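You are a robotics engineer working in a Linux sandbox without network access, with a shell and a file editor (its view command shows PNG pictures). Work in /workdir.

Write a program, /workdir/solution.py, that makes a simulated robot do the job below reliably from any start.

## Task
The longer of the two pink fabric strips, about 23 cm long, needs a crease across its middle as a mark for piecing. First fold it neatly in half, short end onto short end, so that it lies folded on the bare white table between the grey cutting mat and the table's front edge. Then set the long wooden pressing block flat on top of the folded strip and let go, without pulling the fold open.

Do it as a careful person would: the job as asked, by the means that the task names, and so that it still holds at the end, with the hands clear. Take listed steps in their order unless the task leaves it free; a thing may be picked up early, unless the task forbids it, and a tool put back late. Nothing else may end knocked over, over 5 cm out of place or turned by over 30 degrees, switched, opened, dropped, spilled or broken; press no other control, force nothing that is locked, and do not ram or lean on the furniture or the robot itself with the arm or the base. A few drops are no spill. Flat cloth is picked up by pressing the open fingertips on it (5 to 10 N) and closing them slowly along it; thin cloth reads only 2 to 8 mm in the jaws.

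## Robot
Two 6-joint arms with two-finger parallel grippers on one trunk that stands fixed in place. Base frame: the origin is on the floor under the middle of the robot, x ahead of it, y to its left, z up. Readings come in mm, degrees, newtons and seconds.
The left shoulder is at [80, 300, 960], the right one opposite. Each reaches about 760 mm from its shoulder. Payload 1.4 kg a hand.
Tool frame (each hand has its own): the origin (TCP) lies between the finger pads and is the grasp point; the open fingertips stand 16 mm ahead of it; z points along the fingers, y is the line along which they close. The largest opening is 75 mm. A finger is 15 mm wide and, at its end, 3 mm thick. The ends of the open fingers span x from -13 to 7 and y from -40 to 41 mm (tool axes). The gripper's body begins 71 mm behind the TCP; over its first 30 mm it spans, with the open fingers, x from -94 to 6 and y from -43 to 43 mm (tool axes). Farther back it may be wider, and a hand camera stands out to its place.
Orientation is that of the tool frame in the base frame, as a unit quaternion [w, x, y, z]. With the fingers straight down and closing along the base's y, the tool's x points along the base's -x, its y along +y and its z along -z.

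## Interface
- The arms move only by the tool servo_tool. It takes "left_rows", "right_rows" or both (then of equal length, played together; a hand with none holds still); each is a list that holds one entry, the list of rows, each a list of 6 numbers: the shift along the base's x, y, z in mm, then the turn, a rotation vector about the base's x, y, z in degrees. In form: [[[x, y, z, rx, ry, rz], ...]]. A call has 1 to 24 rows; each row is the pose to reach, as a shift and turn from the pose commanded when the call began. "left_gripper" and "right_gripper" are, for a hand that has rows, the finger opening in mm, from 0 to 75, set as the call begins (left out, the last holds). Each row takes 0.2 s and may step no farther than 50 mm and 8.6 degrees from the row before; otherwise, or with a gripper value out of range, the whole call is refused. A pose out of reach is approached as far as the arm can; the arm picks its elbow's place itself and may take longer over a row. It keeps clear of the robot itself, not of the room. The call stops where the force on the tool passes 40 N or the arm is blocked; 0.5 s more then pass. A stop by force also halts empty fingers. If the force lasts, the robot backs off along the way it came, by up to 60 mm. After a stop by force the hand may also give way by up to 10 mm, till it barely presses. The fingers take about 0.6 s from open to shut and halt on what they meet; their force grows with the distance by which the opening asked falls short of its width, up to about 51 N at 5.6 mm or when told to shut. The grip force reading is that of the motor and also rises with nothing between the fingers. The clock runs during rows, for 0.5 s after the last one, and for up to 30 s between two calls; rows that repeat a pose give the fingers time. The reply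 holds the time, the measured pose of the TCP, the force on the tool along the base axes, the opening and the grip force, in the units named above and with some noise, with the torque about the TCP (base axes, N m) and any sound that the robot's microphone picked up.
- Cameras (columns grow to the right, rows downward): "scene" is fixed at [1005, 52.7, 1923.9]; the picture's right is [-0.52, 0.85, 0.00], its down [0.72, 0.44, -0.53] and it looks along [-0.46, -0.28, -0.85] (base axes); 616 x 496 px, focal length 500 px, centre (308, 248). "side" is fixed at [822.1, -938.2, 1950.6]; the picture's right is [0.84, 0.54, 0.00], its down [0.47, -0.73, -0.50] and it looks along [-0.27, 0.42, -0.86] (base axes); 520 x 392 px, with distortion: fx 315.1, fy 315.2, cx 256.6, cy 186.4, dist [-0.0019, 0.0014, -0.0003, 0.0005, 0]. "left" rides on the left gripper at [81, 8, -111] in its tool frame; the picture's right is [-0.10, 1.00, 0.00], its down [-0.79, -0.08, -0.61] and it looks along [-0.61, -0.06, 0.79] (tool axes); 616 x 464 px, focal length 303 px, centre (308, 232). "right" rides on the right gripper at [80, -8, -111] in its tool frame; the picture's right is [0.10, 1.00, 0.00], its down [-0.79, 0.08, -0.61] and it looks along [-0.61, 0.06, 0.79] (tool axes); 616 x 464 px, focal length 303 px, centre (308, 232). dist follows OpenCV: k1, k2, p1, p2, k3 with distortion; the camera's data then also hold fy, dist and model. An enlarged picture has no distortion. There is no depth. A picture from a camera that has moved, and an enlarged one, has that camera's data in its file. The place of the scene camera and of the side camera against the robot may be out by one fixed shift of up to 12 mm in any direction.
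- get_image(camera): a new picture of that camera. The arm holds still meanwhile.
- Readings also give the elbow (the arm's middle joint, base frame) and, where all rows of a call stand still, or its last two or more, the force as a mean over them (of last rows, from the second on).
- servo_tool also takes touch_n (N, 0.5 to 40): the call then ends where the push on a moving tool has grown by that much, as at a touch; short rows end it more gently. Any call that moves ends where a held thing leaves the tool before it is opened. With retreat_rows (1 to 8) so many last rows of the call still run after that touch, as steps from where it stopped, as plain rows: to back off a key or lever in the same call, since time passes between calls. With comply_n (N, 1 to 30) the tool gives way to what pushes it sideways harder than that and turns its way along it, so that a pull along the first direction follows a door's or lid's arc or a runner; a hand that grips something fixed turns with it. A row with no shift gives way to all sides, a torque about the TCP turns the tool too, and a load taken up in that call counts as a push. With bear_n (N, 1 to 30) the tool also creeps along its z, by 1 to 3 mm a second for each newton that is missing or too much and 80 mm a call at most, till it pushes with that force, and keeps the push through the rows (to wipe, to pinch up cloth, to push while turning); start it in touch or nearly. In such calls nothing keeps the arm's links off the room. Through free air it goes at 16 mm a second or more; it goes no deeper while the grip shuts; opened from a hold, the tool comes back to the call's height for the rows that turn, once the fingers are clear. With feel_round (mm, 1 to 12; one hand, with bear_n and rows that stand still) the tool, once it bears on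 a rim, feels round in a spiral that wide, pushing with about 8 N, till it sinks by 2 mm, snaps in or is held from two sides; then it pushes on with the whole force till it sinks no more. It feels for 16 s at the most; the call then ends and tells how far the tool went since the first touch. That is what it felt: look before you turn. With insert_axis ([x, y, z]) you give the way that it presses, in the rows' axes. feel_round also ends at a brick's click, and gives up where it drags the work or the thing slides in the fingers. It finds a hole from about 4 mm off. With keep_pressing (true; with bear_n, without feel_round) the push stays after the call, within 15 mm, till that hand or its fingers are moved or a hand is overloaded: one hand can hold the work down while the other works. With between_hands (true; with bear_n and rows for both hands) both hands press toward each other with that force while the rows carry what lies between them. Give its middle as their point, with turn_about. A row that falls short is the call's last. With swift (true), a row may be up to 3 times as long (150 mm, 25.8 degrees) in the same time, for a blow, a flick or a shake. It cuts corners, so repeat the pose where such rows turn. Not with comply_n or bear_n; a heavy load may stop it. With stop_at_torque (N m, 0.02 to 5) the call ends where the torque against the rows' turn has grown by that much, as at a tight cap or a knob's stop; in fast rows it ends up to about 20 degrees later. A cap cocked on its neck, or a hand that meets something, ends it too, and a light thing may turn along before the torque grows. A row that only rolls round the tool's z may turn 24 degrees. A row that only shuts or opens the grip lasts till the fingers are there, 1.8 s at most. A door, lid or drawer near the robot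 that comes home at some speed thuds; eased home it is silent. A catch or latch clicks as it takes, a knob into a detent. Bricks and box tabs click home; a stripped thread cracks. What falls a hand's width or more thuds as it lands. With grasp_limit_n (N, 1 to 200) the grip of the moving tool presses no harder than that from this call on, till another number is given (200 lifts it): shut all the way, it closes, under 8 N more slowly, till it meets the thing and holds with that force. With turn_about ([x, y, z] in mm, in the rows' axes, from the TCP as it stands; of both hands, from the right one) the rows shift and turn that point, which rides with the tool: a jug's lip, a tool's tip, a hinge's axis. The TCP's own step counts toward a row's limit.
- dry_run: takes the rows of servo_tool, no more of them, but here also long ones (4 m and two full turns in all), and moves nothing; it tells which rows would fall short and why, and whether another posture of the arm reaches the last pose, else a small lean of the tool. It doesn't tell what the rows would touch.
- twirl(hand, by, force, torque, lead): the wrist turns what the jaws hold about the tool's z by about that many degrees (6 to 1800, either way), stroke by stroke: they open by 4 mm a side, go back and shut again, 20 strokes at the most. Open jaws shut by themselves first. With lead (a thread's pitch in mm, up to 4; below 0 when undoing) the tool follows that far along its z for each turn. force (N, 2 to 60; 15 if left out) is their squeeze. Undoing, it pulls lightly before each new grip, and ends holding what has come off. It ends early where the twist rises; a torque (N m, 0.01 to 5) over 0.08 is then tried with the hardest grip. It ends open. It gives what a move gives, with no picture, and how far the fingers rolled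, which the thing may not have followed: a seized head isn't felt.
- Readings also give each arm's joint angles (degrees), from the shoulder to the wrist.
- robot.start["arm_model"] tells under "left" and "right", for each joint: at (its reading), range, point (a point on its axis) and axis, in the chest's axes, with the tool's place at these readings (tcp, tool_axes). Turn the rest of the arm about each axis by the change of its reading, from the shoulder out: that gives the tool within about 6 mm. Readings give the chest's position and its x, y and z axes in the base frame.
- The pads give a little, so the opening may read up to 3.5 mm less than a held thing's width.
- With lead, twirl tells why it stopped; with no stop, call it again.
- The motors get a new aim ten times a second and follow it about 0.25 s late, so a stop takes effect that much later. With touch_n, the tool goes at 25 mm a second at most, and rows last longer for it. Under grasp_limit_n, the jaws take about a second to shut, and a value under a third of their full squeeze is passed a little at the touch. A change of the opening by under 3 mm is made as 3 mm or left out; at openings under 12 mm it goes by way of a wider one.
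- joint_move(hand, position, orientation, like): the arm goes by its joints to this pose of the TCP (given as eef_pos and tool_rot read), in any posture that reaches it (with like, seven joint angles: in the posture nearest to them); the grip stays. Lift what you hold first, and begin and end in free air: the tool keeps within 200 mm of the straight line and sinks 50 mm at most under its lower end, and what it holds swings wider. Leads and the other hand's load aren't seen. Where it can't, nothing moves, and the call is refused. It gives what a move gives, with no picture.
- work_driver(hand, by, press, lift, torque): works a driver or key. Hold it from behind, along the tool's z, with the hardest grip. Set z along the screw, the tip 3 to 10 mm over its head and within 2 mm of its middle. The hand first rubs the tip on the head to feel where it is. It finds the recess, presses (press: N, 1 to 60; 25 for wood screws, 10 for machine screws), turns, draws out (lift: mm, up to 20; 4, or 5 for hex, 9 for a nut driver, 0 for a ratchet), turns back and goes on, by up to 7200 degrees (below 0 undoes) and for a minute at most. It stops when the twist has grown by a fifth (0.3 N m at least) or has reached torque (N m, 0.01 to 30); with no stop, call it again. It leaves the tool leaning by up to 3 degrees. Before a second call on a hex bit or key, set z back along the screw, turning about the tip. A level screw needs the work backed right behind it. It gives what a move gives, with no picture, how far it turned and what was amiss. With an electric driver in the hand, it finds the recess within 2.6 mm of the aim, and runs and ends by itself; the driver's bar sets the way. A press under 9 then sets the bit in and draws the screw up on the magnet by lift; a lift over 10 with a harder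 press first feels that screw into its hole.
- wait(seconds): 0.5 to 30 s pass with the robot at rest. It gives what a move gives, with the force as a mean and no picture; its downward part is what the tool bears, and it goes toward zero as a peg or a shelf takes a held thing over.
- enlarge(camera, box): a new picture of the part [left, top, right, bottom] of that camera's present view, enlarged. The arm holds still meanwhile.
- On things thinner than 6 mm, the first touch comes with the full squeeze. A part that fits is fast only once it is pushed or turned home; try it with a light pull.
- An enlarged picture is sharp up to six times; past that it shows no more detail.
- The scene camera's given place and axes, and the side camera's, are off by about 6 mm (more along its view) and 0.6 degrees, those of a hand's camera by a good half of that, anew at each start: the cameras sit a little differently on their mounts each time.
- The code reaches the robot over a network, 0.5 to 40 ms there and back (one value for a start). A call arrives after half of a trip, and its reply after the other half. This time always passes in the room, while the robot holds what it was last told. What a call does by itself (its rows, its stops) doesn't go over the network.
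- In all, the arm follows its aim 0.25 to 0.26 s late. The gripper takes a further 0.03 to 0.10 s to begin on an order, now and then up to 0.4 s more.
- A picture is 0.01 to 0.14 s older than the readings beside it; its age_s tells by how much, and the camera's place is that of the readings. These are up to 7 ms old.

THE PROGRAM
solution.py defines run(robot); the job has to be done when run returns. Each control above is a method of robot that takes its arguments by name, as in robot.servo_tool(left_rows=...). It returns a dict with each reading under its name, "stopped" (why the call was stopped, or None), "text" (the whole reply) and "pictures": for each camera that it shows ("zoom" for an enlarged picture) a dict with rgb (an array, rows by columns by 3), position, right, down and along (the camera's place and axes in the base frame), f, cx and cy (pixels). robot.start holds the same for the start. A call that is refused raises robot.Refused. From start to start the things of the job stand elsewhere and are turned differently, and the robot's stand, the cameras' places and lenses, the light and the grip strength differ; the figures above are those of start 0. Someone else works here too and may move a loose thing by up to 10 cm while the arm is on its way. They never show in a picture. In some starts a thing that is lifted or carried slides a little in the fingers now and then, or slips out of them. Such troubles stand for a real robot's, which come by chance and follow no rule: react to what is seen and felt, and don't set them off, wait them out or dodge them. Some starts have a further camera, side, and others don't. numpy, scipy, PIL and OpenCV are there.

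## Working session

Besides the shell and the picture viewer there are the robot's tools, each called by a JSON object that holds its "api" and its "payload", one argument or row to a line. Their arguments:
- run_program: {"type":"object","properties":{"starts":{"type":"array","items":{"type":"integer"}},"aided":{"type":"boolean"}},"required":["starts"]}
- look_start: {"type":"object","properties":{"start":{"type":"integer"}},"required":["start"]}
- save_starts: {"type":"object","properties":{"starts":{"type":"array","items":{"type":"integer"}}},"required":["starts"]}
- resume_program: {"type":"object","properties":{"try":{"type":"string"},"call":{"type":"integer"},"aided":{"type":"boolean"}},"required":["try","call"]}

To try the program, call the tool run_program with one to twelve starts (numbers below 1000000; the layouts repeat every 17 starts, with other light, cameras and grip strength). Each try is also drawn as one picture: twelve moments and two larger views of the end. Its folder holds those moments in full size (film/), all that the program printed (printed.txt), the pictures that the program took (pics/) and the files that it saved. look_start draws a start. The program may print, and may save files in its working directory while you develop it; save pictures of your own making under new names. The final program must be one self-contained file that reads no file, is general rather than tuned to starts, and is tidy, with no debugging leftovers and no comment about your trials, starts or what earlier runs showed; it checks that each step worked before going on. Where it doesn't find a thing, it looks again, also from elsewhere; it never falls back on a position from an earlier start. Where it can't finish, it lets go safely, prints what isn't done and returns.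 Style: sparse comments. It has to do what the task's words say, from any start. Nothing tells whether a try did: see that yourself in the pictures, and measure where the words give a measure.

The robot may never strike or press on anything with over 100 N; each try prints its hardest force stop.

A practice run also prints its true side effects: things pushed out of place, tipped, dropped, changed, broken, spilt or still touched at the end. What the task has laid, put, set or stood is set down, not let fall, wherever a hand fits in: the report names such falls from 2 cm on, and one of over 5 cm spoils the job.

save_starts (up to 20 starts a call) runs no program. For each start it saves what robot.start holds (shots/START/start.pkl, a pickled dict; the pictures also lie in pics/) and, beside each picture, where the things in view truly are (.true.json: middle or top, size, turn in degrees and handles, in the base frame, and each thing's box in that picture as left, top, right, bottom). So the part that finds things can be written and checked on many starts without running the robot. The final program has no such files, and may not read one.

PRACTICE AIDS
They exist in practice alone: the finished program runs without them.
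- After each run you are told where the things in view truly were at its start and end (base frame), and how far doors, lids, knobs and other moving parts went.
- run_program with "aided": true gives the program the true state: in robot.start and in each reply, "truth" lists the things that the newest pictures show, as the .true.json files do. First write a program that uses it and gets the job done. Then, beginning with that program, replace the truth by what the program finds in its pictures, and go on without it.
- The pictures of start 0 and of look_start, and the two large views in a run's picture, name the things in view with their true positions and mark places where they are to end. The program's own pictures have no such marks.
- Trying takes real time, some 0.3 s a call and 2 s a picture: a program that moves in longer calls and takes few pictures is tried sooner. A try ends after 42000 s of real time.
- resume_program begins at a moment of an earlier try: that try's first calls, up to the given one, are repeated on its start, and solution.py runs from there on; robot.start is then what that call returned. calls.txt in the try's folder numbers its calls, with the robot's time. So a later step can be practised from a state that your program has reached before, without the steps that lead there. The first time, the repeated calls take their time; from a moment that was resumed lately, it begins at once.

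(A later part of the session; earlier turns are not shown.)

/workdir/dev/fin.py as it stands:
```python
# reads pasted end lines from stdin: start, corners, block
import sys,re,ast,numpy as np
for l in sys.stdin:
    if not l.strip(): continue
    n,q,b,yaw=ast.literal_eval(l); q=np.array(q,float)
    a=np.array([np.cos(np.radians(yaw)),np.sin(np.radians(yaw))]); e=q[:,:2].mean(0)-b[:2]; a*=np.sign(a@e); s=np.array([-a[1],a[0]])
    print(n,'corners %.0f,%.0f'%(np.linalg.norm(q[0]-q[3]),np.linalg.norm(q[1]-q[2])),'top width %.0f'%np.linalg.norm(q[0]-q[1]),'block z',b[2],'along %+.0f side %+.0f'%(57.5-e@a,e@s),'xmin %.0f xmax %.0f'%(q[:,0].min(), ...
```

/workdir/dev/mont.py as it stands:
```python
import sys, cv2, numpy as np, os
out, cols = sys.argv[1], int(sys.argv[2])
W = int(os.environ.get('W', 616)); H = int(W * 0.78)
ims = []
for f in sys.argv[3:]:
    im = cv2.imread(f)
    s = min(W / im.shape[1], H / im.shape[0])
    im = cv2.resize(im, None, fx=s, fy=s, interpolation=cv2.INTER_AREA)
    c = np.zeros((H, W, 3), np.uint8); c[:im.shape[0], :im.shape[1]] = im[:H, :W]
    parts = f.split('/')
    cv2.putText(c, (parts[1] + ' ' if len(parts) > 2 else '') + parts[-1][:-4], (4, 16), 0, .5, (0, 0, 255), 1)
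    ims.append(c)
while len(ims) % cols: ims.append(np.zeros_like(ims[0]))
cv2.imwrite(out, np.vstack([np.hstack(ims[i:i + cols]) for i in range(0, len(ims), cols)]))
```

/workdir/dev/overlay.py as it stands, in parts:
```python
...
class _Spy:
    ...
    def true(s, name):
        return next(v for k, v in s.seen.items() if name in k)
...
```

{"api": "run_program", "payload": {
  "starts": [1015,1016,1017,1018,1019,1020,1021,1022,1023,1024,1025,1026]
}}

```text
start 1015: the program ran to its end; ended at 66 s after 63 calls; force stops 0; side effects: none; picture: runs/035_start1015/film.png
truly, at the start (base frame, mm): long pink fabric strip middle [470.0, -268.0, 880.0], its own corners [[458.0, -386.0, 880.0], [520.0, -375.0, 880.0], [482.0, -154.0, 880.0], [420.0, -157.0, 880.0]], 100% lying open; cutting table front strip top [425.0, -450.0, 880.0], turned -90.0 degrees; wooden pressing clapper middle [400.0, -48.0, 900.0], turned -165.0 degrees
truly, at the end (base frame, mm): long pink fabric strip middle [436.0, -220.0, 880.0], its own corners [[390.0, -175.0, 881.0], [450.0, -158.0, 881.0], [452.0, -163.0, 880.0], [391.0, -174.0, 880.0]], 53% lying open; cutting table front strip top [425.0, -450.0, 880.0], turned -90.0 degrees; wooden pressing clapper middle [432.0, -212.0, 901.0], turned 106.0 degrees

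start 1016: the program ran to its end; ended at 71 s after 65 calls; force stops 0; side effects: none; picture: runs/035_start1016/film.png
truly, at the start (base frame, mm): long pink fabric strip middle [470.0, -318.0, 880.0], its own corners [[458.0, -436.0, 880.0], [520.0, -425.0, 880.0], [482.0, -204.0, 880.0], [420.0, -207.0, 880.0]], 100% lying open; cutting table front strip top [425.0, -500.0, 880.0], turned -90.0 degrees; wooden pressing clapper middle [388.0, -99.0, 900.0], turned 107.0 degrees
truly, at the end (base frame, mm): long pink fabric strip middle [453.0, -286.0, 880.0], its own corners [[408.0, -240.0, 881.0], [469.0, -224.0, 881.0], [470.0, -232.0, 880.0], [409.0, -241.0, 880.0]], 54% lying open; cutting table front strip top [425.0, -500.0, 880.0], turned -90.0 degrees; wooden pressing clapper middle [459.0, -296.0, 901.0], turned 103.0 degrees

start 1017: the program ran to its end; ended at 71 s after 63 calls; force stops 0; side effects: none; picture: runs/035_start1017/film.png
truly, at the start (base frame, mm): long pink fabric strip middle [470.0, -318.0, 880.0], its own corners [[458.0, -436.0, 880.0], [520.0, -425.0, 880.0], [482.0, -204.0, 880.0], [420.0, -207.0, 880.0]], 100% lying open; cutting table front strip top [425.0, -500.0, 880.0], turned -90.0 degrees; wooden pressing clapper middle [417.0, -139.0, 900.0], turned -112.0 degrees
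truly, at the end (base frame, mm): long pink fabric strip middle [461.0, -299.0, 880.0], its own corners [[415.0, -258.0, 882.0], [474.0, -238.0, 881.0], [476.0, -242.0, 880.0], [415.0, -250.0, 880.0]], 53% lying open; cutting table front strip top [425.0, -500.0, 880.0], turned -90.0 degrees; wooden pressing clapper middle [468.0, -303.0, 901.0], turned -74.0 degrees

start 1018: the program ran to its end; ended at 65 s after 66 calls; force stops 0; side effects: none; picture: runs/035_start1018/film.png
truly, at the start (base frame, mm): long pink fabric strip middle [470.0, -318.0, 880.0], its own corners [[458.0, -436.0, 880.0], [520.0, -425.0, 880.0], [482.0, -204.0, 880.0], [420.0, -207.0, 880.0]], 100% lying open; cutting table front strip top [425.0, -500.0, 880.0], turned -90.0 degrees; wooden pressing clapper middle [450.0, -65.0, 900.0], turned -23.0 degrees
truly, at the end (base frame, mm): long pink fabric strip middle [445.0, -267.0, 880.0], its own corners [[400.0, -224.0, 881.0], [461.0, -208.0, 881.0], [462.0, -209.0, 880.0], [400.0, -216.0, 880.0]], 54% lying open; cutting table front strip top [425.0, -500.0, 880.0], turned -90.0 degrees; wooden pressing clapper middle [446.0, -264.0, 901.0], turned -76.0 degrees

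start 1019: the program ran to its end; ended at 71 s after 68 calls; force stops 0; side effects: none; picture: runs/035_start1019/film.png
truly, at the start (base frame, mm): long pink fabric strip middle [470.0, -318.0, 880.0], its own corners [[458.0, -436.0, 880.0], [520.0, -425.0, 880.0], [482.0, -204.0, 880.0], [420.0, -207.0, 880.0]], 100% lying open; cutting table front strip top [425.0, -500.0, 880.0], turned -90.0 degrees; wooden pressing clapper middle [438.0, -96.0, 900.0], turned 175.0 degrees
truly, at the end (base frame, mm): long pink fabric strip middle [438.0, -272.0, 880.0], its own corners [[392.0, -233.0, 881.0], [453.0, -214.0, 881.0], [450.0, -211.0, 880.0], [389.0, -222.0, 880.0]], 56% lying open; cutting table front strip top [425.0, -500.0, 880.0], turned -90.0 degrees; wooden pressing clapper middle [434.0, -264.0, 901.0], turned 107.0 degrees

start 1020: the program ran to its end; ended at 71 s after 64 calls; force stops 0; side effects: none; picture: runs/035_start1020/film.png
truly, at the start (base frame, mm): long pink fabric strip middle [470.0, -318.0, 880.0], its own corners [[458.0, -436.0, 880.0], [520.0, -425.0, 880.0], [482.0, -204.0, 880.0], [420.0, -207.0, 880.0]], 100% lying open; cutting table front strip top [425.0, -500.0, 880.0], turned -90.0 degrees; wooden pressing clapper middle [446.0, 33.0, 900.0], turned 71.0 degrees
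truly, at the end (base frame, mm): long pink fabric strip middle [458.0, -266.0, 880.0], its own corners [[421.0, -219.0, 881.0], [483.0, -211.0, 881.0], [480.0, -208.0, 880.0], [418.0, -209.0, 880.0]], 57% lying open; cutting table front strip top [425.0, -500.0, 880.0], turned -90.0 degrees; wooden pressing clapper middle [457.0, -268.0, 901.0], turned 97.0 degrees

start 1021: the program ran to its end; ended at 107 s after 92 calls; force stops 0; side effects: none; picture: runs/035_start1021/film.png
truly, at the start (base frame, mm): long pink fabric strip middle [470.0, -318.0, 880.0], its own corners [[458.0, -436.0, 880.0], [520.0, -425.0, 880.0], [482.0, -204.0, 880.0], [420.0, -207.0, 880.0]], 100% lying open; cutting table front strip top [425.0, -500.0, 880.0], turned -90.0 degrees; wooden pressing clapper middle [414.0, -69.0, 900.0], turned 110.0 degrees
truly, at the end (base frame, mm): long pink fabric strip middle [429.0, -266.0, 880.0], its own corners [[377.0, -228.0, 880.0], [435.0, -202.0, 881.0], [440.0, -209.0, 880.0], [379.0, -223.0, 880.0]], 54% lying open; cutting table front strip top [425.0, -500.0, 880.0], turned -90.0 degrees; wooden pressing clapper middle [431.0, -279.0, 901.0], turned 113.0 degrees

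start 1022: the program ran to its end; ended at 69 s after 66 calls; force stops 0; side effects: none; picture: runs/035_start1022/film.png
truly, at the start (base frame, mm): long pink fabric strip middle [470.0, -318.0, 880.0], its own corners [[458.0, -436.0, 880.0], [520.0, -425.0, 880.0], [482.0, -204.0, 880.0], [420.0, -207.0, 880.0]], 100% lying open; cutting table front strip top [425.0, -500.0, 880.0], turned -90.0 degrees; wooden pressing clapper middle [396.0, -117.0, 900.0], turned -15.0 degrees
truly, at the end (base frame, mm): long pink fabric strip middle [456.0, -263.0, 880.0], its own corners [[415.0, -215.0, 881.0], [477.0, -206.0, 881.0], [480.0, -206.0, 880.0], [418.0, -208.0, 880.0]], 53% lying open; cutting table front strip top [425.0, -500.0, 880.0], turned -90.0 degrees; wooden pressing clapper middle [455.0, -259.0, 901.0], turned -82.0 degrees

start 1023: the program ran to its end; ended at 73 s after 64 calls; force stops 0; side effects: none; picture: runs/035_start1023/film.png
truly, at the start (base frame, mm): long pink fabric strip middle [470.0, -318.0, 880.0], its own corners [[458.0, -436.0, 880.0], [520.0, -425.0, 880.0], [482.0, -204.0, 880.0], [420.0, -207.0, 880.0]], 100% lying open; cutting table front strip top [425.0, -500.0, 880.0], turned -90.0 degrees; wooden pressing clapper middle [422.0, -86.0, 900.0], turned -86.0 degrees
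truly, at the end (base frame, mm): long pink fabric strip middle [446.0, -286.0, 880.0], its own corners [[397.0, -245.0, 881.0], [457.0, -224.0, 881.0], [460.0, -229.0, 880.0], [399.0, -241.0, 880.0]], 53% lying open; cutting table front strip top [425.0, -500.0, 880.0], turned -90.0 degrees; wooden pressing clapper middle [449.0, -293.0, 901.0], turned -72.0 degrees

start 1024: the program ran to its end; ended at 76 s after 73 calls; force stops 0; side effects: none; picture: runs/035_start1024/film.png
truly, at the start (base frame, mm): long pink fabric strip middle [470.0, -318.0, 880.0], its own corners [[458.0, -436.0, 880.0], [520.0, -425.0, 880.0], [482.0, -204.0, 880.0], [420.0, -207.0, 880.0]], 100% lying open; cutting table front strip top [425.0, -500.0, 880.0], turned -90.0 degrees; wooden pressing clapper middle [492.0, -92.0, 900.0], turned -103.0 degrees
truly, at the end (base frame, mm): long pink fabric strip middle [448.0, -290.0, 880.0], its own corners [[415.0, -234.0, 881.0], [477.0, -230.0, 881.0], [474.0, -240.0, 880.0], [412.0, -237.0, 880.0]], 57% lying open; cutting table front strip top [425.0, -500.0, 880.0], turned -90.0 degrees; wooden pressing clapper middle [449.0, -288.0, 901.0], turned -87.0 degrees

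start 1025: the program ran to its end; ended at 77 s after 72 calls; force stops 0; side effects: none; picture: runs/035_start1025/film.png
truly, at the start (base frame, mm): long pink fabric strip middle [470.0, -318.0, 880.0], its own corners [[458.0, -436.0, 880.0], [520.0, -425.0, 880.0], [482.0, -204.0, 880.0], [420.0, -207.0, 880.0]], 100% lying open; cutting table front strip top [425.0, -500.0, 880.0], turned -90.0 degrees; wooden pressing clapper middle [500.0, -15.0, 900.0], turned 92.0 degrees
truly, at the end (base frame, mm): long pink fabric strip middle [439.0, -265.0, 880.0], its own corners [[394.0, -225.0, 881.0], [454.0, -206.0, 881.0], [452.0, -204.0, 880.0], [391.0, -215.0, 880.0]], 56% lying open; cutting table front strip top [425.0, -500.0, 880.0], turned -90.0 degrees; wooden pressing clapper middle [443.0, -269.0, 901.0], turned 102.0 degrees

start 1026: the program ran to its end; ended at 133 s after 110 calls; force stops 0; side effects: none; picture: runs/035_start1026/film.png
truly, at the start (base frame, mm): long pink fabric strip middle [470.0, -318.0, 880.0], its own corners [[458.0, -436.0, 880.0], [520.0, -425.0, 880.0], [482.0, -204.0, 880.0], [420.0, -207.0, 880.0]], 100% lying open; cutting table front strip top [425.0, -500.0, 880.0], turned -90.0 degrees; wooden pressing clapper middle [435.0, -34.0, 900.0], turned -99.0 degrees
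truly, at the end (base frame, mm): long pink fabric strip middle [439.0, -270.0, 880.0], its own corners [[392.0, -231.0, 881.0], [451.0, -210.0, 881.0], [454.0, -211.0, 880.0], [393.0, -221.0, 880.0]], 54% lying open; cutting table front strip top [425.0, -500.0, 880.0], turned -90.0 degrees; wooden pressing clapper middle [437.0, -273.0, 901.0], turned -73.0 degrees
```

```bash
cd /workdir && cat runs/035_start*/printed.txt | head; python3 dev/fin.py <<'EOF'
1015,[[390,-175,881],[450,-158,881],[452,-163,880],[391,-174,880]],[432,-212,901],106
1016,[[408,-240,881],[469,-224,881],[470,-232,880],[409,-241,880]],[459,-296,901],103
1017,[[415,-258,882],[474,-238,881],[476,-242,880],[415,-250,880]],[468,-303,901],-74
1018,[[400,-224,881],[461,-208,881],[462,-209,880],[400,-216,880]],[446,-264,901],-76
1019,[[392,-233,881],[453,-214,881],[450,-211,880],[389,-222,880]],[434,-264,901],107
1020,[[421,-219,881],[483,-211,881],[480,-208,880],[418,-209,880]],[457,-268,901],97
1021,[[377,-228,880],[435,-202,881],[440,-209,880],[379,-223,880]],[431,-279,901],113
1022,[[415,-215,881],[477,-206,881],[480,-206,880],[418,-208,880]],[455,-259,901],-82
1023,[[397,-245,881],[457,-224,881],[460,-229,880],[399,-241,880]],[449,-293,901],-72
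1024,[[415,-234,881],[477,-230,881],[474,-240,880],[412,-237,880]],[449,-288,901],-87
1025,[[394,-225,881],[454,-206,881],[452,-204,880],[391,-215,880]],[443,-269,901],102
1026,[[392,-231,881],[451,-210,881],[454,-211,880],[393,-221,880]],[437,-273,901],-73
EOF
W=200 python3 dev/mont.py tmp/a.png 8 $(ls runs/035_start1021/pics/*_right.png | tail -n +6); W=200 python3 dev/mont.py tmp/b.png 8 $(ls runs/035_start1026/pics/*_right.png | tail -n +6)
```

```text
1015 corners 2,5 top width 62 block z 901 along +12 side -1 xmin 390 xmax 452
1016 corners 2,8 top width 63 block z 901 along -7 side +6 xmin 408 xmax 470
1017 corners 8,5 top width 62 block z 901 along -3 side +7 xmin 415 xmax 476
1018 corners 8,2 top width 63 block z 901 along +6 side +3 xmin 400 xmax 462
1019 corners 11,4 top width 64 block z 901 along +12 side -0 xmin 389 xmax 453
1020 corners 10,4 top width 63 block z 901 along +1 side -0 xmin 418 xmax 483
1021 corners 5,9 top width 64 block z 901 along -10 side -3 xmin 377 xmax 440
1022 corners 8,3 top width 63 block z 901 along +7 side +0 xmin 415 xmax 480
1023 corners 5,6 top width 64 block z 901 along -4 side +2 xmin 397 xmax 460
1024 corners 4,10 top width 62 block z 901 along +5 side +2 xmin 412 xmax 477
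1025 corners 10,3 top width 63 block z 901 along -2 side +8 xmin 391 xmax 454
1026 corners 10,3 top width 63 block z 901 along +1 side -2 xmin 392 xmax 454
```

View /workdir/tmp/a.png

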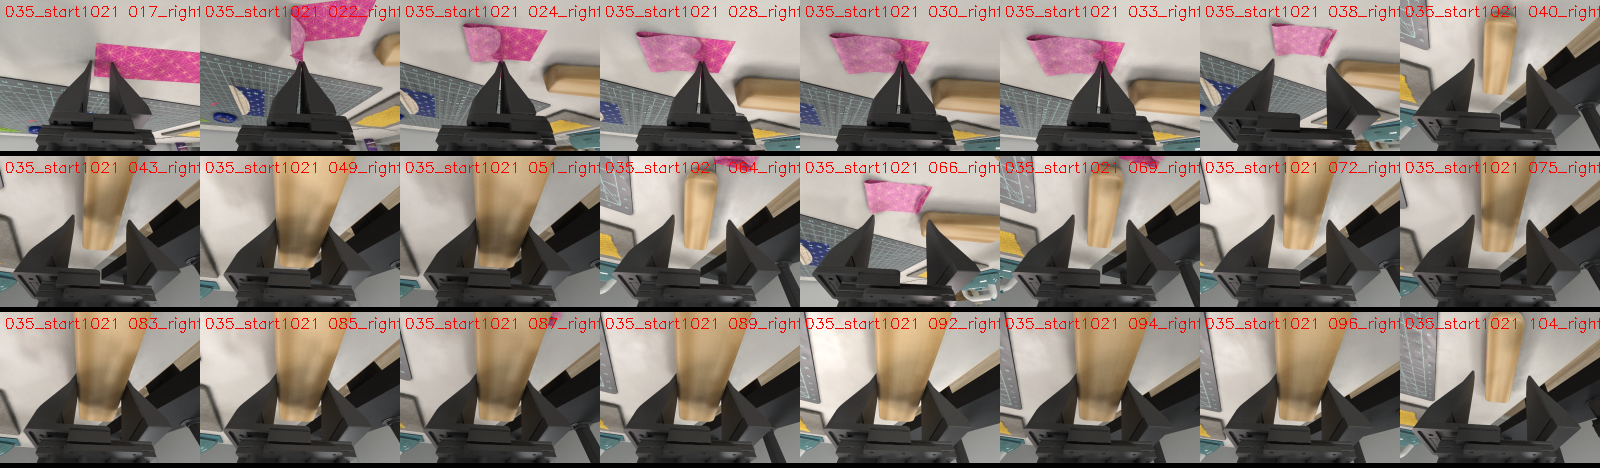

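View /workdir/tmp/b.png

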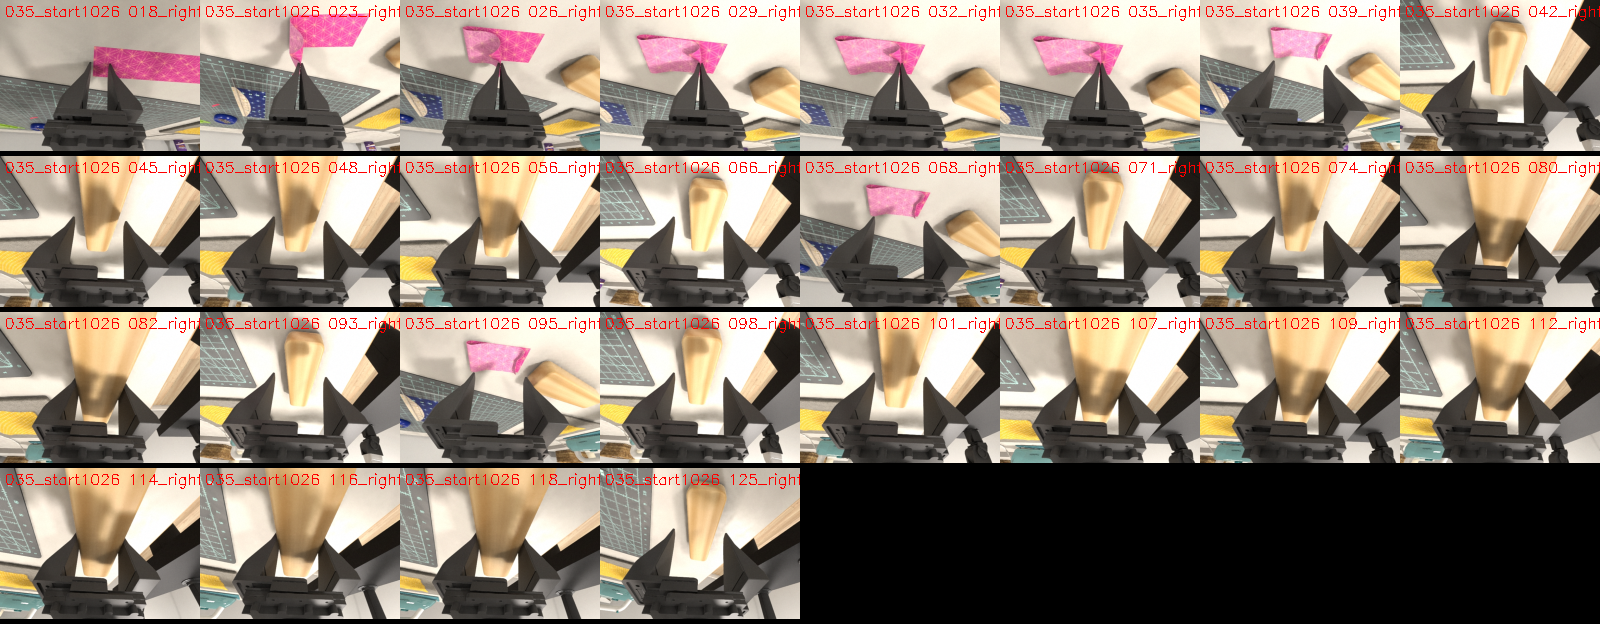

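{"api": "run_program", "payload": {
  "starts": [1027,1028,1029,1030,1031,2032,3033,4034,5035,60036,70037,800038]
}}

```text
start 1027: the program ran to its end; ended at 71 s after 66 calls; force stops 0; side effects: none; picture: runs/036_start1027/film.png
truly, at the start (base frame, mm): long pink fabric strip middle [470.0, -318.0, 880.0], its own corners [[458.0, -436.0, 880.0], [520.0, -425.0, 880.0], [482.0, -204.0, 880.0], [420.0, -207.0, 880.0]], 100% lying open; cutting table front strip top [425.0, -500.0, 880.0], turned -90.0 degrees; wooden pressing clapper middle [467.0, -68.0, 900.0], turned -92.0 degrees
truly, at the end (base frame, mm): long pink fabric strip middle [442.0, -268.0, 880.0], its own corners [[396.0, -229.0, 881.0], [456.0, -210.0, 881.0], [454.0, -207.0, 880.0], [392.0, -219.0, 880.0]], 57% lying open; cutting table front strip top [425.0, -500.0, 880.0], turned -90.0 degrees; wooden pressing clapper middle [440.0, -278.0, 901.0], turned -72.0 degrees

start 1028: the program ran to its end; ended at 71 s after 67 calls; force stops 0; side effects: none; picture: runs/036_start1028/film.png
truly, at the start (base frame, mm): long pink fabric strip middle [470.0, -368.0, 880.0], its own corners [[458.0, -486.0, 880.0], [520.0, -475.0, 880.0], [482.0, -254.0, 880.0], [420.0, -257.0, 880.0]], 100% lying open; cutting table front strip top [425.0, -550.0, 880.0], turned -90.0 degrees; wooden pressing clapper middle [443.0, -65.0, 900.0], turned 87.0 degrees
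truly, at the end (base frame, mm): long pink fabric strip middle [443.0, -313.0, 880.0], its own corners [[396.0, -273.0, 881.0], [456.0, -254.0, 881.0], [459.0, -256.0, 880.0], [397.0, -264.0, 880.0]], 53% lying open; cutting table front strip top [425.0, -550.0, 880.0], turned -90.0 degrees; wooden pressing clapper middle [447.0, -314.0, 901.0], turned 106.0 degrees

start 1029: the program ran to its end; ended at 115 s after 94 calls; force stops 0; side effects: none; picture: runs/036_start1029/film.png
truly, at the start (base frame, mm): long pink fabric strip middle [470.0, -318.0, 880.0], its own corners [[458.0, -436.0, 880.0], [520.0, -425.0, 880.0], [482.0, -204.0, 880.0], [420.0, -207.0, 880.0]], 100% lying open; cutting table front strip top [425.0, -500.0, 880.0], turned -90.0 degrees; wooden pressing clapper middle [438.0, 1.0, 900.0], turned -72.0 degrees
truly, at the end (base frame, mm): long pink fabric strip middle [452.0, -258.0, 880.0], its own corners [[411.0, -213.0, 881.0], [473.0, -203.0, 881.0], [473.0, -200.0, 880.0], [411.0, -203.0, 880.0]], 55% lying open; cutting table front strip top [425.0, -500.0, 880.0], turned -90.0 degrees; wooden pressing clapper middle [452.0, -276.0, 901.0], turned -82.0 degrees

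start 1030: the program ran to its end; ended at 78 s after 74 calls; force stops 0; side effects: none; picture: runs/036_start1030/film.png
truly, at the start (base frame, mm): long pink fabric strip middle [470.0, -318.0, 880.0], its own corners [[458.0, -436.0, 880.0], [520.0, -425.0, 880.0], [482.0, -204.0, 880.0], [420.0, -207.0, 880.0]], 100% lying open; cutting table front strip top [425.0, -500.0, 880.0], turned -90.0 degrees; wooden pressing clapper middle [473.0, -34.0, 900.0], turned 83.0 degrees
truly, at the end (base frame, mm): long pink fabric strip middle [440.0, -264.0, 880.0], its own corners [[393.0, -224.0, 881.0], [453.0, -204.0, 881.0], [456.0, -206.0, 880.0], [394.0, -215.0, 880.0]], 54% lying open; cutting table front strip top [425.0, -500.0, 880.0], turned -90.0 degrees; wooden pressing clapper middle [439.0, -272.0, 901.0], turned 107.0 degrees

start 1031: the program ran to its end; ended at 74 s after 69 calls; force stops 0; side effects: none; picture: runs/036_start1031/film.png
truly, at the start (base frame, mm): long pink fabric strip middle [470.0, -318.0, 880.0], its own corners [[458.0, -436.0, 880.0], [520.0, -425.0, 880.0], [482.0, -204.0, 880.0], [420.0, -207.0, 880.0]], 100% lying open; cutting table front strip top [425.0, -500.0, 880.0], turned -90.0 degrees; wooden pressing clapper middle [372.0, -133.0, 900.0], turned 99.0 degrees
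truly, at the end (base frame, mm): long pink fabric strip middle [451.0, -289.0, 880.0], its own corners [[394.0, -257.0, 881.0], [448.0, -223.0, 881.0], [451.0, -233.0, 880.0], [395.0, -259.0, 880.0]], 56% lying open; cutting table front strip top [425.0, -500.0, 880.0], turned -90.0 degrees; wooden pressing clapper middle [450.0, -293.0, 901.0], turned -59.0 degrees

start 2032: the program ran to its end; ended at 76 s after 69 calls; force stops 0; side effects: none; picture: runs/036_start2032/film.png
truly, at the start (base frame, mm): long pink fabric strip middle [470.0, -318.0, 880.0], its own corners [[458.0, -436.0, 880.0], [520.0, -425.0, 880.0], [482.0, -204.0, 880.0], [420.0, -207.0, 880.0]], 100% lying open; cutting table front strip top [425.0, -500.0, 880.0], turned -90.0 degrees; wooden pressing clapper middle [438.0, 1.0, 900.0], turned -72.0 degrees
truly, at the end (base frame, mm): long pink fabric strip middle [441.0, -269.0, 880.0], its own corners [[394.0, -229.0, 881.0], [453.0, -209.0, 881.0], [452.0, -208.0, 880.0], [391.0, -222.0, 880.0]], 54% lying open; cutting table front strip top [425.0, -500.0, 880.0], turned -90.0 degrees; wooden pressing clapper middle [434.0, -251.0, 901.0], turned 108.0 degrees

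start 3033: the program ran to its end; ended at 67 s after 62 calls; force stops 0; side effects: none; picture: runs/036_start3033/film.png
truly, at the start (base frame, mm): long pink fabric strip middle [470.0, -318.0, 880.0], its own corners [[458.0, -436.0, 880.0], [520.0, -425.0, 880.0], [482.0, -204.0, 880.0], [420.0, -207.0, 880.0]], 100% lying open; cutting table front strip top [425.0, -500.0, 880.0], turned -90.0 degrees; wooden pressing clapper middle [467.0, -68.0, 900.0], turned -92.0 degrees
truly, at the end (base frame, mm): long pink fabric strip middle [442.0, -269.0, 880.0], its own corners [[399.0, -227.0, 881.0], [460.0, -212.0, 881.0], [459.0, -209.0, 880.0], [397.0, -216.0, 880.0]], 56% lying open; cutting table front strip top [425.0, -500.0, 880.0], turned -90.0 degrees; wooden pressing clapper middle [441.0, -275.0, 901.0], turned -75.0 degrees

start 4034: the program ran to its end; ended at 173 s after 137 calls; force stops 0; side effects: none; picture: runs/036_start4034/film.png
truly, at the start (base frame, mm): long pink fabric strip middle [470.0, -318.0, 880.0], its own corners [[458.0, -436.0, 880.0], [520.0, -425.0, 880.0], [482.0, -204.0, 880.0], [420.0, -207.0, 880.0]], 100% lying open; cutting table front strip top [425.0, -500.0, 880.0], turned -90.0 degrees; wooden pressing clapper middle [500.0, -15.0, 900.0], turned 92.0 degrees
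truly, at the end (base frame, mm): long pink fabric strip middle [439.0, -273.0, 880.0], its own corners [[396.0, -233.0, 881.0], [456.0, -216.0, 881.0], [453.0, -212.0, 880.0], [392.0, -222.0, 880.0]], 56% lying open; cutting table front strip top [425.0, -500.0, 880.0], turned -90.0 degrees; wooden pressing clapper middle [434.0, -273.0, 901.0], turned 107.0 degrees

start 5035: the program ran to its end; ended at 110 s after 92 calls; force stops 0; side effects: none; picture: runs/036_start5035/film.png
truly, at the start (base frame, mm): long pink fabric strip middle [470.0, -318.0, 880.0], its own corners [[458.0, -436.0, 880.0], [520.0, -425.0, 880.0], [482.0, -204.0, 880.0], [420.0, -207.0, 880.0]], 100% lying open; cutting table front strip top [425.0, -500.0, 880.0], turned -90.0 degrees; wooden pressing clapper middle [422.0, -86.0, 900.0], turned -86.0 degrees
truly, at the end (base frame, mm): long pink fabric strip middle [445.0, -298.0, 880.0], its own corners [[395.0, -258.0, 881.0], [454.0, -236.0, 881.0], [458.0, -241.0, 880.0], [397.0, -253.0, 880.0]], 53% lying open; cutting table front strip top [425.0, -500.0, 880.0], turned -90.0 degrees; wooden pressing clapper middle [446.0, -305.0, 901.0], turned -71.0 degrees

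start 60036: the program ran to its end; ended at 130 s after 108 calls; force stops 0; side effects: none; picture: runs/036_start60036/film.png
truly, at the start (base frame, mm): long pink fabric strip middle [470.0, -318.0, 880.0], its own corners [[458.0, -436.0, 880.0], [520.0, -425.0, 880.0], [482.0, -204.0, 880.0], [420.0, -207.0, 880.0]], 100% lying open; cutting table front strip top [425.0, -500.0, 880.0], turned -90.0 degrees; wooden pressing clapper middle [438.0, 1.0, 900.0], turned -72.0 degrees
truly, at the end (base frame, mm): long pink fabric strip middle [440.0, -270.0, 880.0], its own corners [[407.0, -228.0, 881.0], [451.0, -219.0, 881.0], [455.0, -211.0, 880.0], [394.0, -219.0, 880.0]], 55% lying open; cutting table front strip top [425.0, -500.0, 880.0], turned -90.0 degrees; wooden pressing clapper middle [442.0, -284.0, 901.0], turned -73.0 degrees

start 70037: the program ran to its end; ended at 69 s after 61 calls; force stops 0; side effects: none; picture: runs/036_start70037/film.png
truly, at the start (base frame, mm): long pink fabric strip middle [470.0, -318.0, 880.0], its own corners [[458.0, -436.0, 880.0], [520.0, -425.0, 880.0], [482.0, -204.0, 880.0], [420.0, -207.0, 880.0]], 100% lying open; cutting table front strip top [425.0, -500.0, 880.0], turned -90.0 degrees; wooden pressing clapper middle [417.0, -139.0, 900.0], turned -112.0 degrees
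truly, at the end (base frame, mm): long pink fabric strip middle [461.0, -330.0, 880.0], its own corners [[418.0, -290.0, 882.0], [479.0, -273.0, 881.0], [478.0, -271.0, 880.0], [416.0, -276.0, 880.0]], 56% lying open; cutting table front strip top [425.0, -500.0, 880.0], turned -90.0 degrees; wooden pressing clapper middle [467.0, -331.0, 901.0], turned -77.0 degrees

start 800038: the program ran to its end; ended at 74 s after 64 calls; force stops 0; side effects: none; picture: runs/036_start800038/film.png
truly, at the start (base frame, mm): long pink fabric strip middle [470.0, -318.0, 880.0], its own corners [[458.0, -436.0, 880.0], [520.0, -425.0, 880.0], [482.0, -204.0, 880.0], [420.0, -207.0, 880.0]], 100% lying open; cutting table front strip top [425.0, -500.0, 880.0], turned -90.0 degrees; wooden pressing clapper middle [414.0, -69.0, 900.0], turned 110.0 degrees
truly, at the end (base frame, mm): long pink fabric strip middle [454.0, -264.0, 880.0], its own corners [[414.0, -218.0, 881.0], [476.0, -208.0, 881.0], [474.0, -205.0, 880.0], [412.0, -209.0, 880.0]], 54% lying open; cutting table front strip top [425.0, -500.0, 880.0], turned -90.0 degrees; wooden pressing clapper middle [453.0, -266.0, 901.0], turned 100.0 degrees
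```

```bash
cd /workdir && cat runs/036_start*/printed.txt | head; python3 dev/fin.py <<'EOF'
1027,[[396,-229,881],[456,-210,881],[454,-207,880],[392,-219,880]],[440,-278,901],-72
1028,[[396,-273,881],[456,-254,881],[459,-256,880],[397,-264,880]],[447,-314,901],106
1029,[[411,-213,881],[473,-203,881],[473,-200,880],[411,-203,880]],[452,-276,901],-82
1030,[[393,-224,881],[453,-204,881],[456,-206,880],[394,-215,880]],[439,-272,901],107
1031,[[394,-257,881],[448,-223,881],[451,-233,880],[395,-259,880]],[450,-293,901],-59
2032,[[394,-229,881],[453,-209,881],[452,-208,880],[391,-222,880]],[434,-251,901],108
3033,[[399,-227,881],[460,-212,881],[459,-209,880],[397,-216,880]],[441,-275,901],-75
4034,[[396,-233,881],[456,-216,881],[453,-212,880],[392,-222,880]],[434,-273,901],107
5035,[[395,-258,881],[454,-236,881],[458,-241,880],[397,-253,880]],[446,-305,901],-71
60036,[[407,-228,881],[451,-219,881],[455,-211,880],[394,-219,880]],[442,-284,901],-73
70037,[[418,-290,882],[479,-273,881],[478,-271,880],[416,-276,880]],[467,-331,901],-77
800038,[[414,-218,881],[476,-208,881],[474,-205,880],[412,-209,880]],[453,-266,901],100
EOF
W=160 python3 dev/mont.py tmp/a.png 10 $(ls runs/036_start60036/pics/*_{right,left}.png | sort | tail -n +7) $(ls runs/036_start4034/pics/*_{right,left}.png | sort| tail -n +7); W=160 python3 dev/mont.py tmp/b.png 10 $(ls runs/036_start1029/pics/*_{right,left}.png | sort | tail -n +7) $(ls runs/036_start5035/pics/*_{right,left}.png | sort| tail -n +7)
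```

```text
1027 corners 11,4 top width 63 block z 901 along -6 side -4 xmin 392 xmax 456
1028 corners 9,4 top width 63 block z 901 along +2 side +5 xmin 396 xmax 459
1029 corners 10,3 top width 63 block z 901 along -14 side -0 xmin 411 xmax 473
1030 corners 9,4 top width 63 block z 901 along -4 side -3 xmin 393 xmax 456
1031 corners 2,10 top width 64 block z 901 along +0 side -2 xmin 394 xmax 451
2032 corners 8,2 top width 62 block z 901 along +22 side +0 xmin 391 xmax 453
3033 corners 11,3 top width 63 block z 901 along -3 side -3 xmin 397 xmax 460
4034 corners 12,5 top width 62 block z 901 along +5 side -6 xmin 392 xmax 456
5035 corners 5,6 top width 63 block z 901 along -4 side +0 xmin 395 xmax 458
60036 corners 16,9 top width 45 block z 901 along -9 side -4 xmin 394 xmax 455
70037 corners 14,2 top width 63 block z 901 along +1 side +7 xmin 416 xmax 479
800038 corners 9,4 top width 63 block z 901 along +1 side -1 xmin 412 xmax 476
```

View /workdir/tmp/a.png

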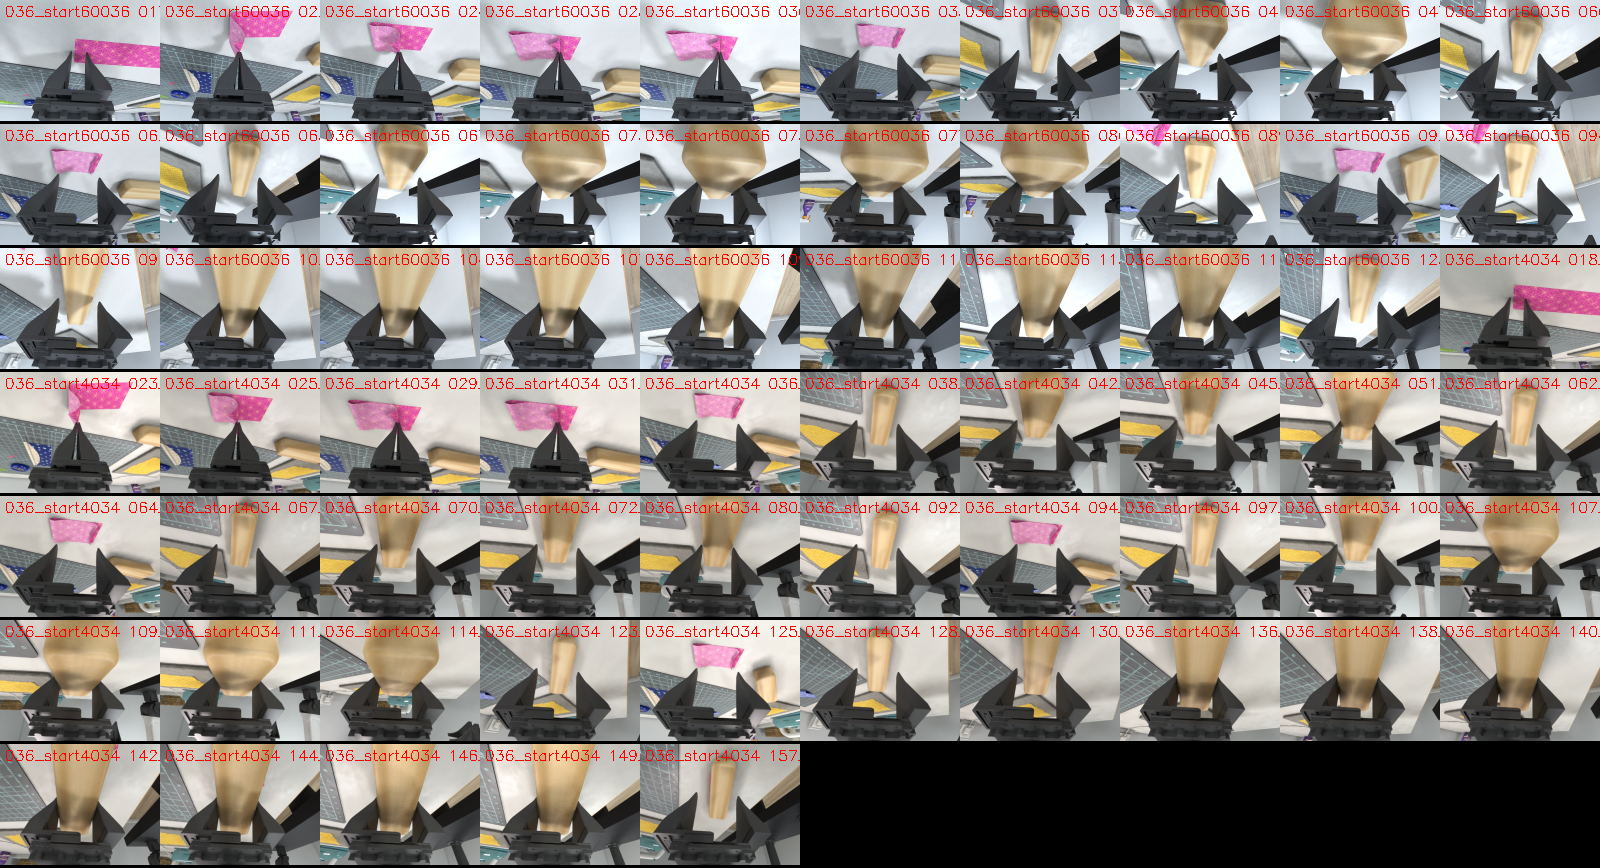

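View /workdir/tmp/b.png

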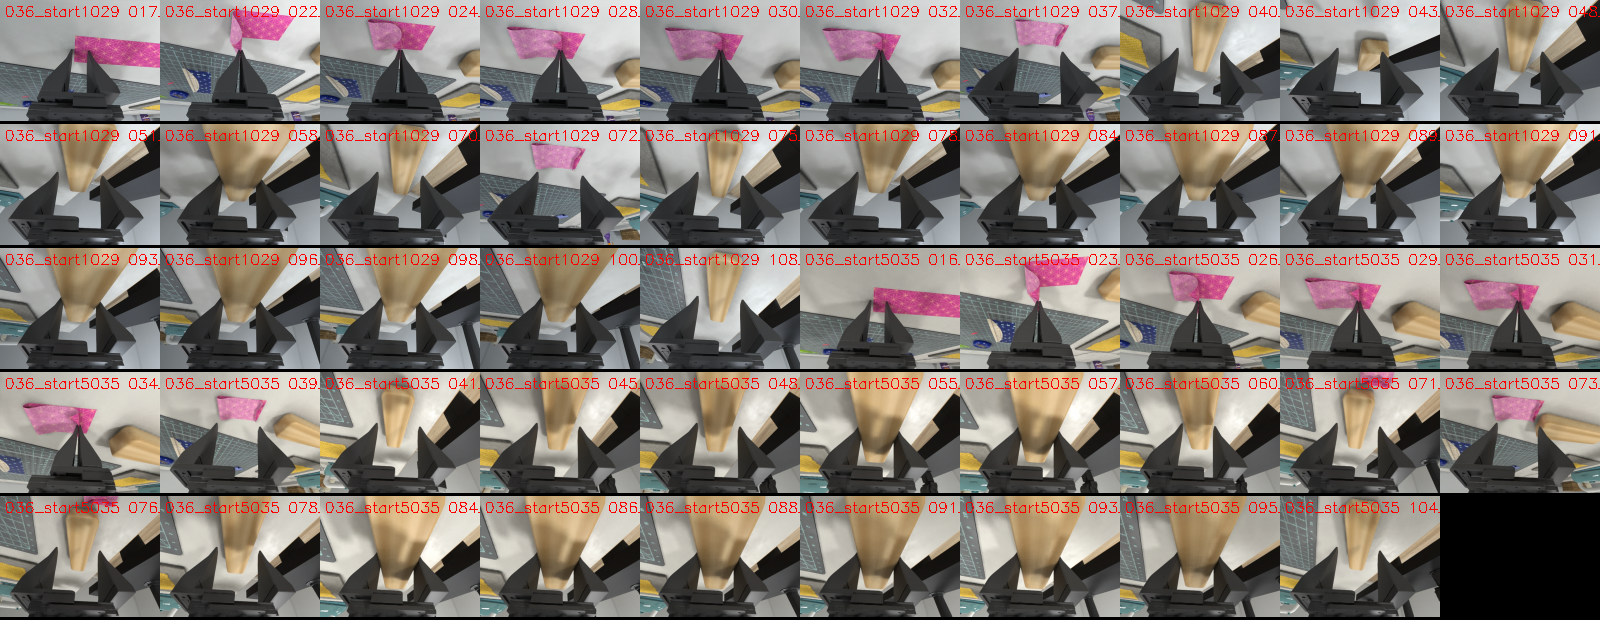

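```bash
cd /workdir && python3 - <<'EOF'
import json,glob
for f in glob.glob('shots/0/pics/*scene*.true.json'):
    d=json.load(open(f))
    for o in (d if isinstance(d,list) else d.get('things',d)):
        if 'front strip' in o['name'] or 'mat' in o['name']: print({k:v for k,v in o.items() if k!='box'})
EOF
cmp solution.py runs/036_start1027/solution.py && cmp solution.py runs/035_start1015/solution.py && echo same; sed -n '545,612p' solution.py; tail -32 solution.py
```

```text
{'name': 'cutting table front strip', 'top': [425.0, -500.0, 880.0], 'size': [1100.0, 230.0], 'yaw': -90.0}
same
# ---- the job ----

PINCH_OPEN = 26.0
PINCH_BEYOND = 4.0
PINCH_LEAN = 12.0
PINCH_FORCE = 7.0
PINCH_ROLLS = (1.0, 2.2, 0.0, 3.0)
LIP_HEIGHTS = (7.0, 4.5, 6.0)
FOLD_LOOP = 4.0
UNCOVERED = 13.0
BLOCK_CLEARANCE = 32.0
GRASP_HEIGHT = 13.0
CARRY_HEIGHT = 30.0
GLIDE_RUN, GLIDE_HEIGHT, GLIDE_LAG = 31.0, 19.0, 8.0
SET_FORCE = 4.0

Grasp = namedtuple("Grasp", "hand yaw lean roll offset")
Route = namedtuple("Route", "grasp foot yaw")


def grip_pose(grasp, foot):
    tip = foot + grasp.offset * direction(grasp.yaw) + GRASP_HEIGHT * UP
    return tip, tool_axes(grasp.yaw, grasp.lean, grasp.roll)


def drawn_back(tip, axes, height):
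    """The pose moved back along the fingers till it is that much higher."""
    return tip + axes[:, 2] * height / axes[2, 2], axes


def grasps(hand, block, stretch):
    """Reachable ways to take the block across its middle; stretched ones are rolled or farther off centre."""
    offsets, rolls = ((-15, -30), (0, -7, 7, -12, 12)) if stretch else ((0, -15), (0,))
    easy = hand.facing(block.foot, yaw_of(block), 180)
    choices = product((10, 18, 26, 34, 42), rolls, offsets, (easy, hand.facing(block.foot, easy + 180)))
    for lean, roll, offset, yaw in sorted(choices, key=lambda c: c[0] + 3 * abs(c[1]) + 1.2 * abs(c[2])):
        grasp = Grasp(hand, yaw, lean, roll, offset)
        tip, axes = grip_pose(grasp, block.foot)
        poses = (tip, tip + (CARRY_HEIGHT + 6) * UP, drawn_back(tip, axes, 40)[0])
        if all(hand.margin(p, axes) > 3 for p in poses):
            yield grasp


def route_to(block, goal, hands, stretch):
    """A grasp and a turn that bring the block to the goal, either way round, within the arm's reach."""
    for grasp in (g for hand in hands for g in grasps(hand, block, stretch)):
        hand = grasp.hand
        swings = [(change, hand.facing(goal.foot, yaw_of(goal) + change + flip) - grasp.yaw)
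                  for change, flip in product((0, -3, 3), (0, 180))]
        for _, swing in sorted(swings, key=lambda s: abs(s[0]) + abs(s[1]) / 40):
            path = [(1, 0)] + [(f, CARRY_HEIGHT + 6) for f in (1, 0.75, 0.5, 0.25)]
            if all(hand.margin(*grip_pose(grasp._replace(yaw=grasp.yaw + f * swing, roll=(1 - f) * grasp.roll),
                                          block.foot + f * (goal.foot - block.foot) + h * UP)) > 3 for f, h in path):
                return Route(grasp, goal.foot, grasp.yaw + swing)
    return None


class Job:
    def __init__(self, robot):
        self.robot = robot
        self.hands = [Hand(robot, side) for side in ("right", "left")]
        self.cameras = [c for c in ("scene", "side") if c in robot.start["pictures"]]
        self.shifts = {c: np.zeros(3) for c in self.cameras}
        self.table = self.front = self.mat = self.block = None
        # The strip's corners as if it lay open, the rectangle it now covers, and whether that is a neat fold.
        self.strip = self.cloth = None
        self.handled = self.folded = self.set_down = False
        self.rolls, self.lip_heights = cycle(PINCH_ROLLS), cycle(LIP_HEIGHTS)
                self.tend_strip()
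        elif not (self.set_down and self.block_on_fold()):
            self.move_block(True)
        else:
            self.folded = self.fold_covered()
            return self.folded
        return False

    def do(self):
        trouble = "the fold did not come out neat"
        for _ in range(40):
            try:
                if self.step():
                    return
            except Setback as setback:
                trouble = setback
                with suppress(Setback):
                    self.let_go()
        raise Unfinished(trouble)


def run(robot):
    job = Job(robot)
    try:
        job.do()
    except Exception as reason:
        left = "setting the block on the fold" if job.folded else "folding the strip and setting the block on it"
        print(f"Not done: {left} ({reason}).")
        with suppress(Setback, robot.Refused):
            job.let_go()
            for hand in job.hands:
                hand.park()
```

View /workdir/runs/036_start60036/film.png

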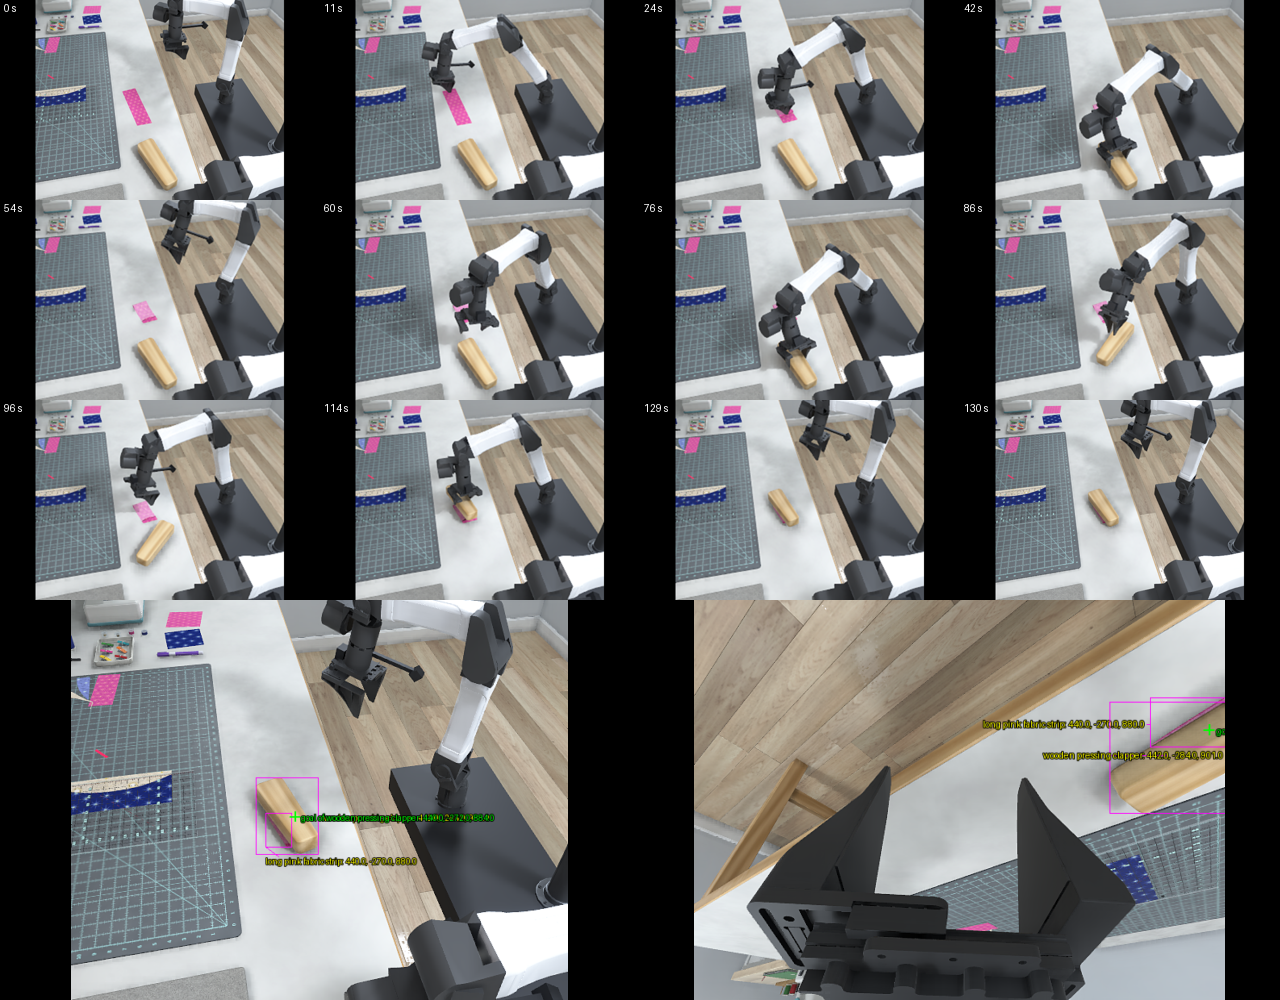

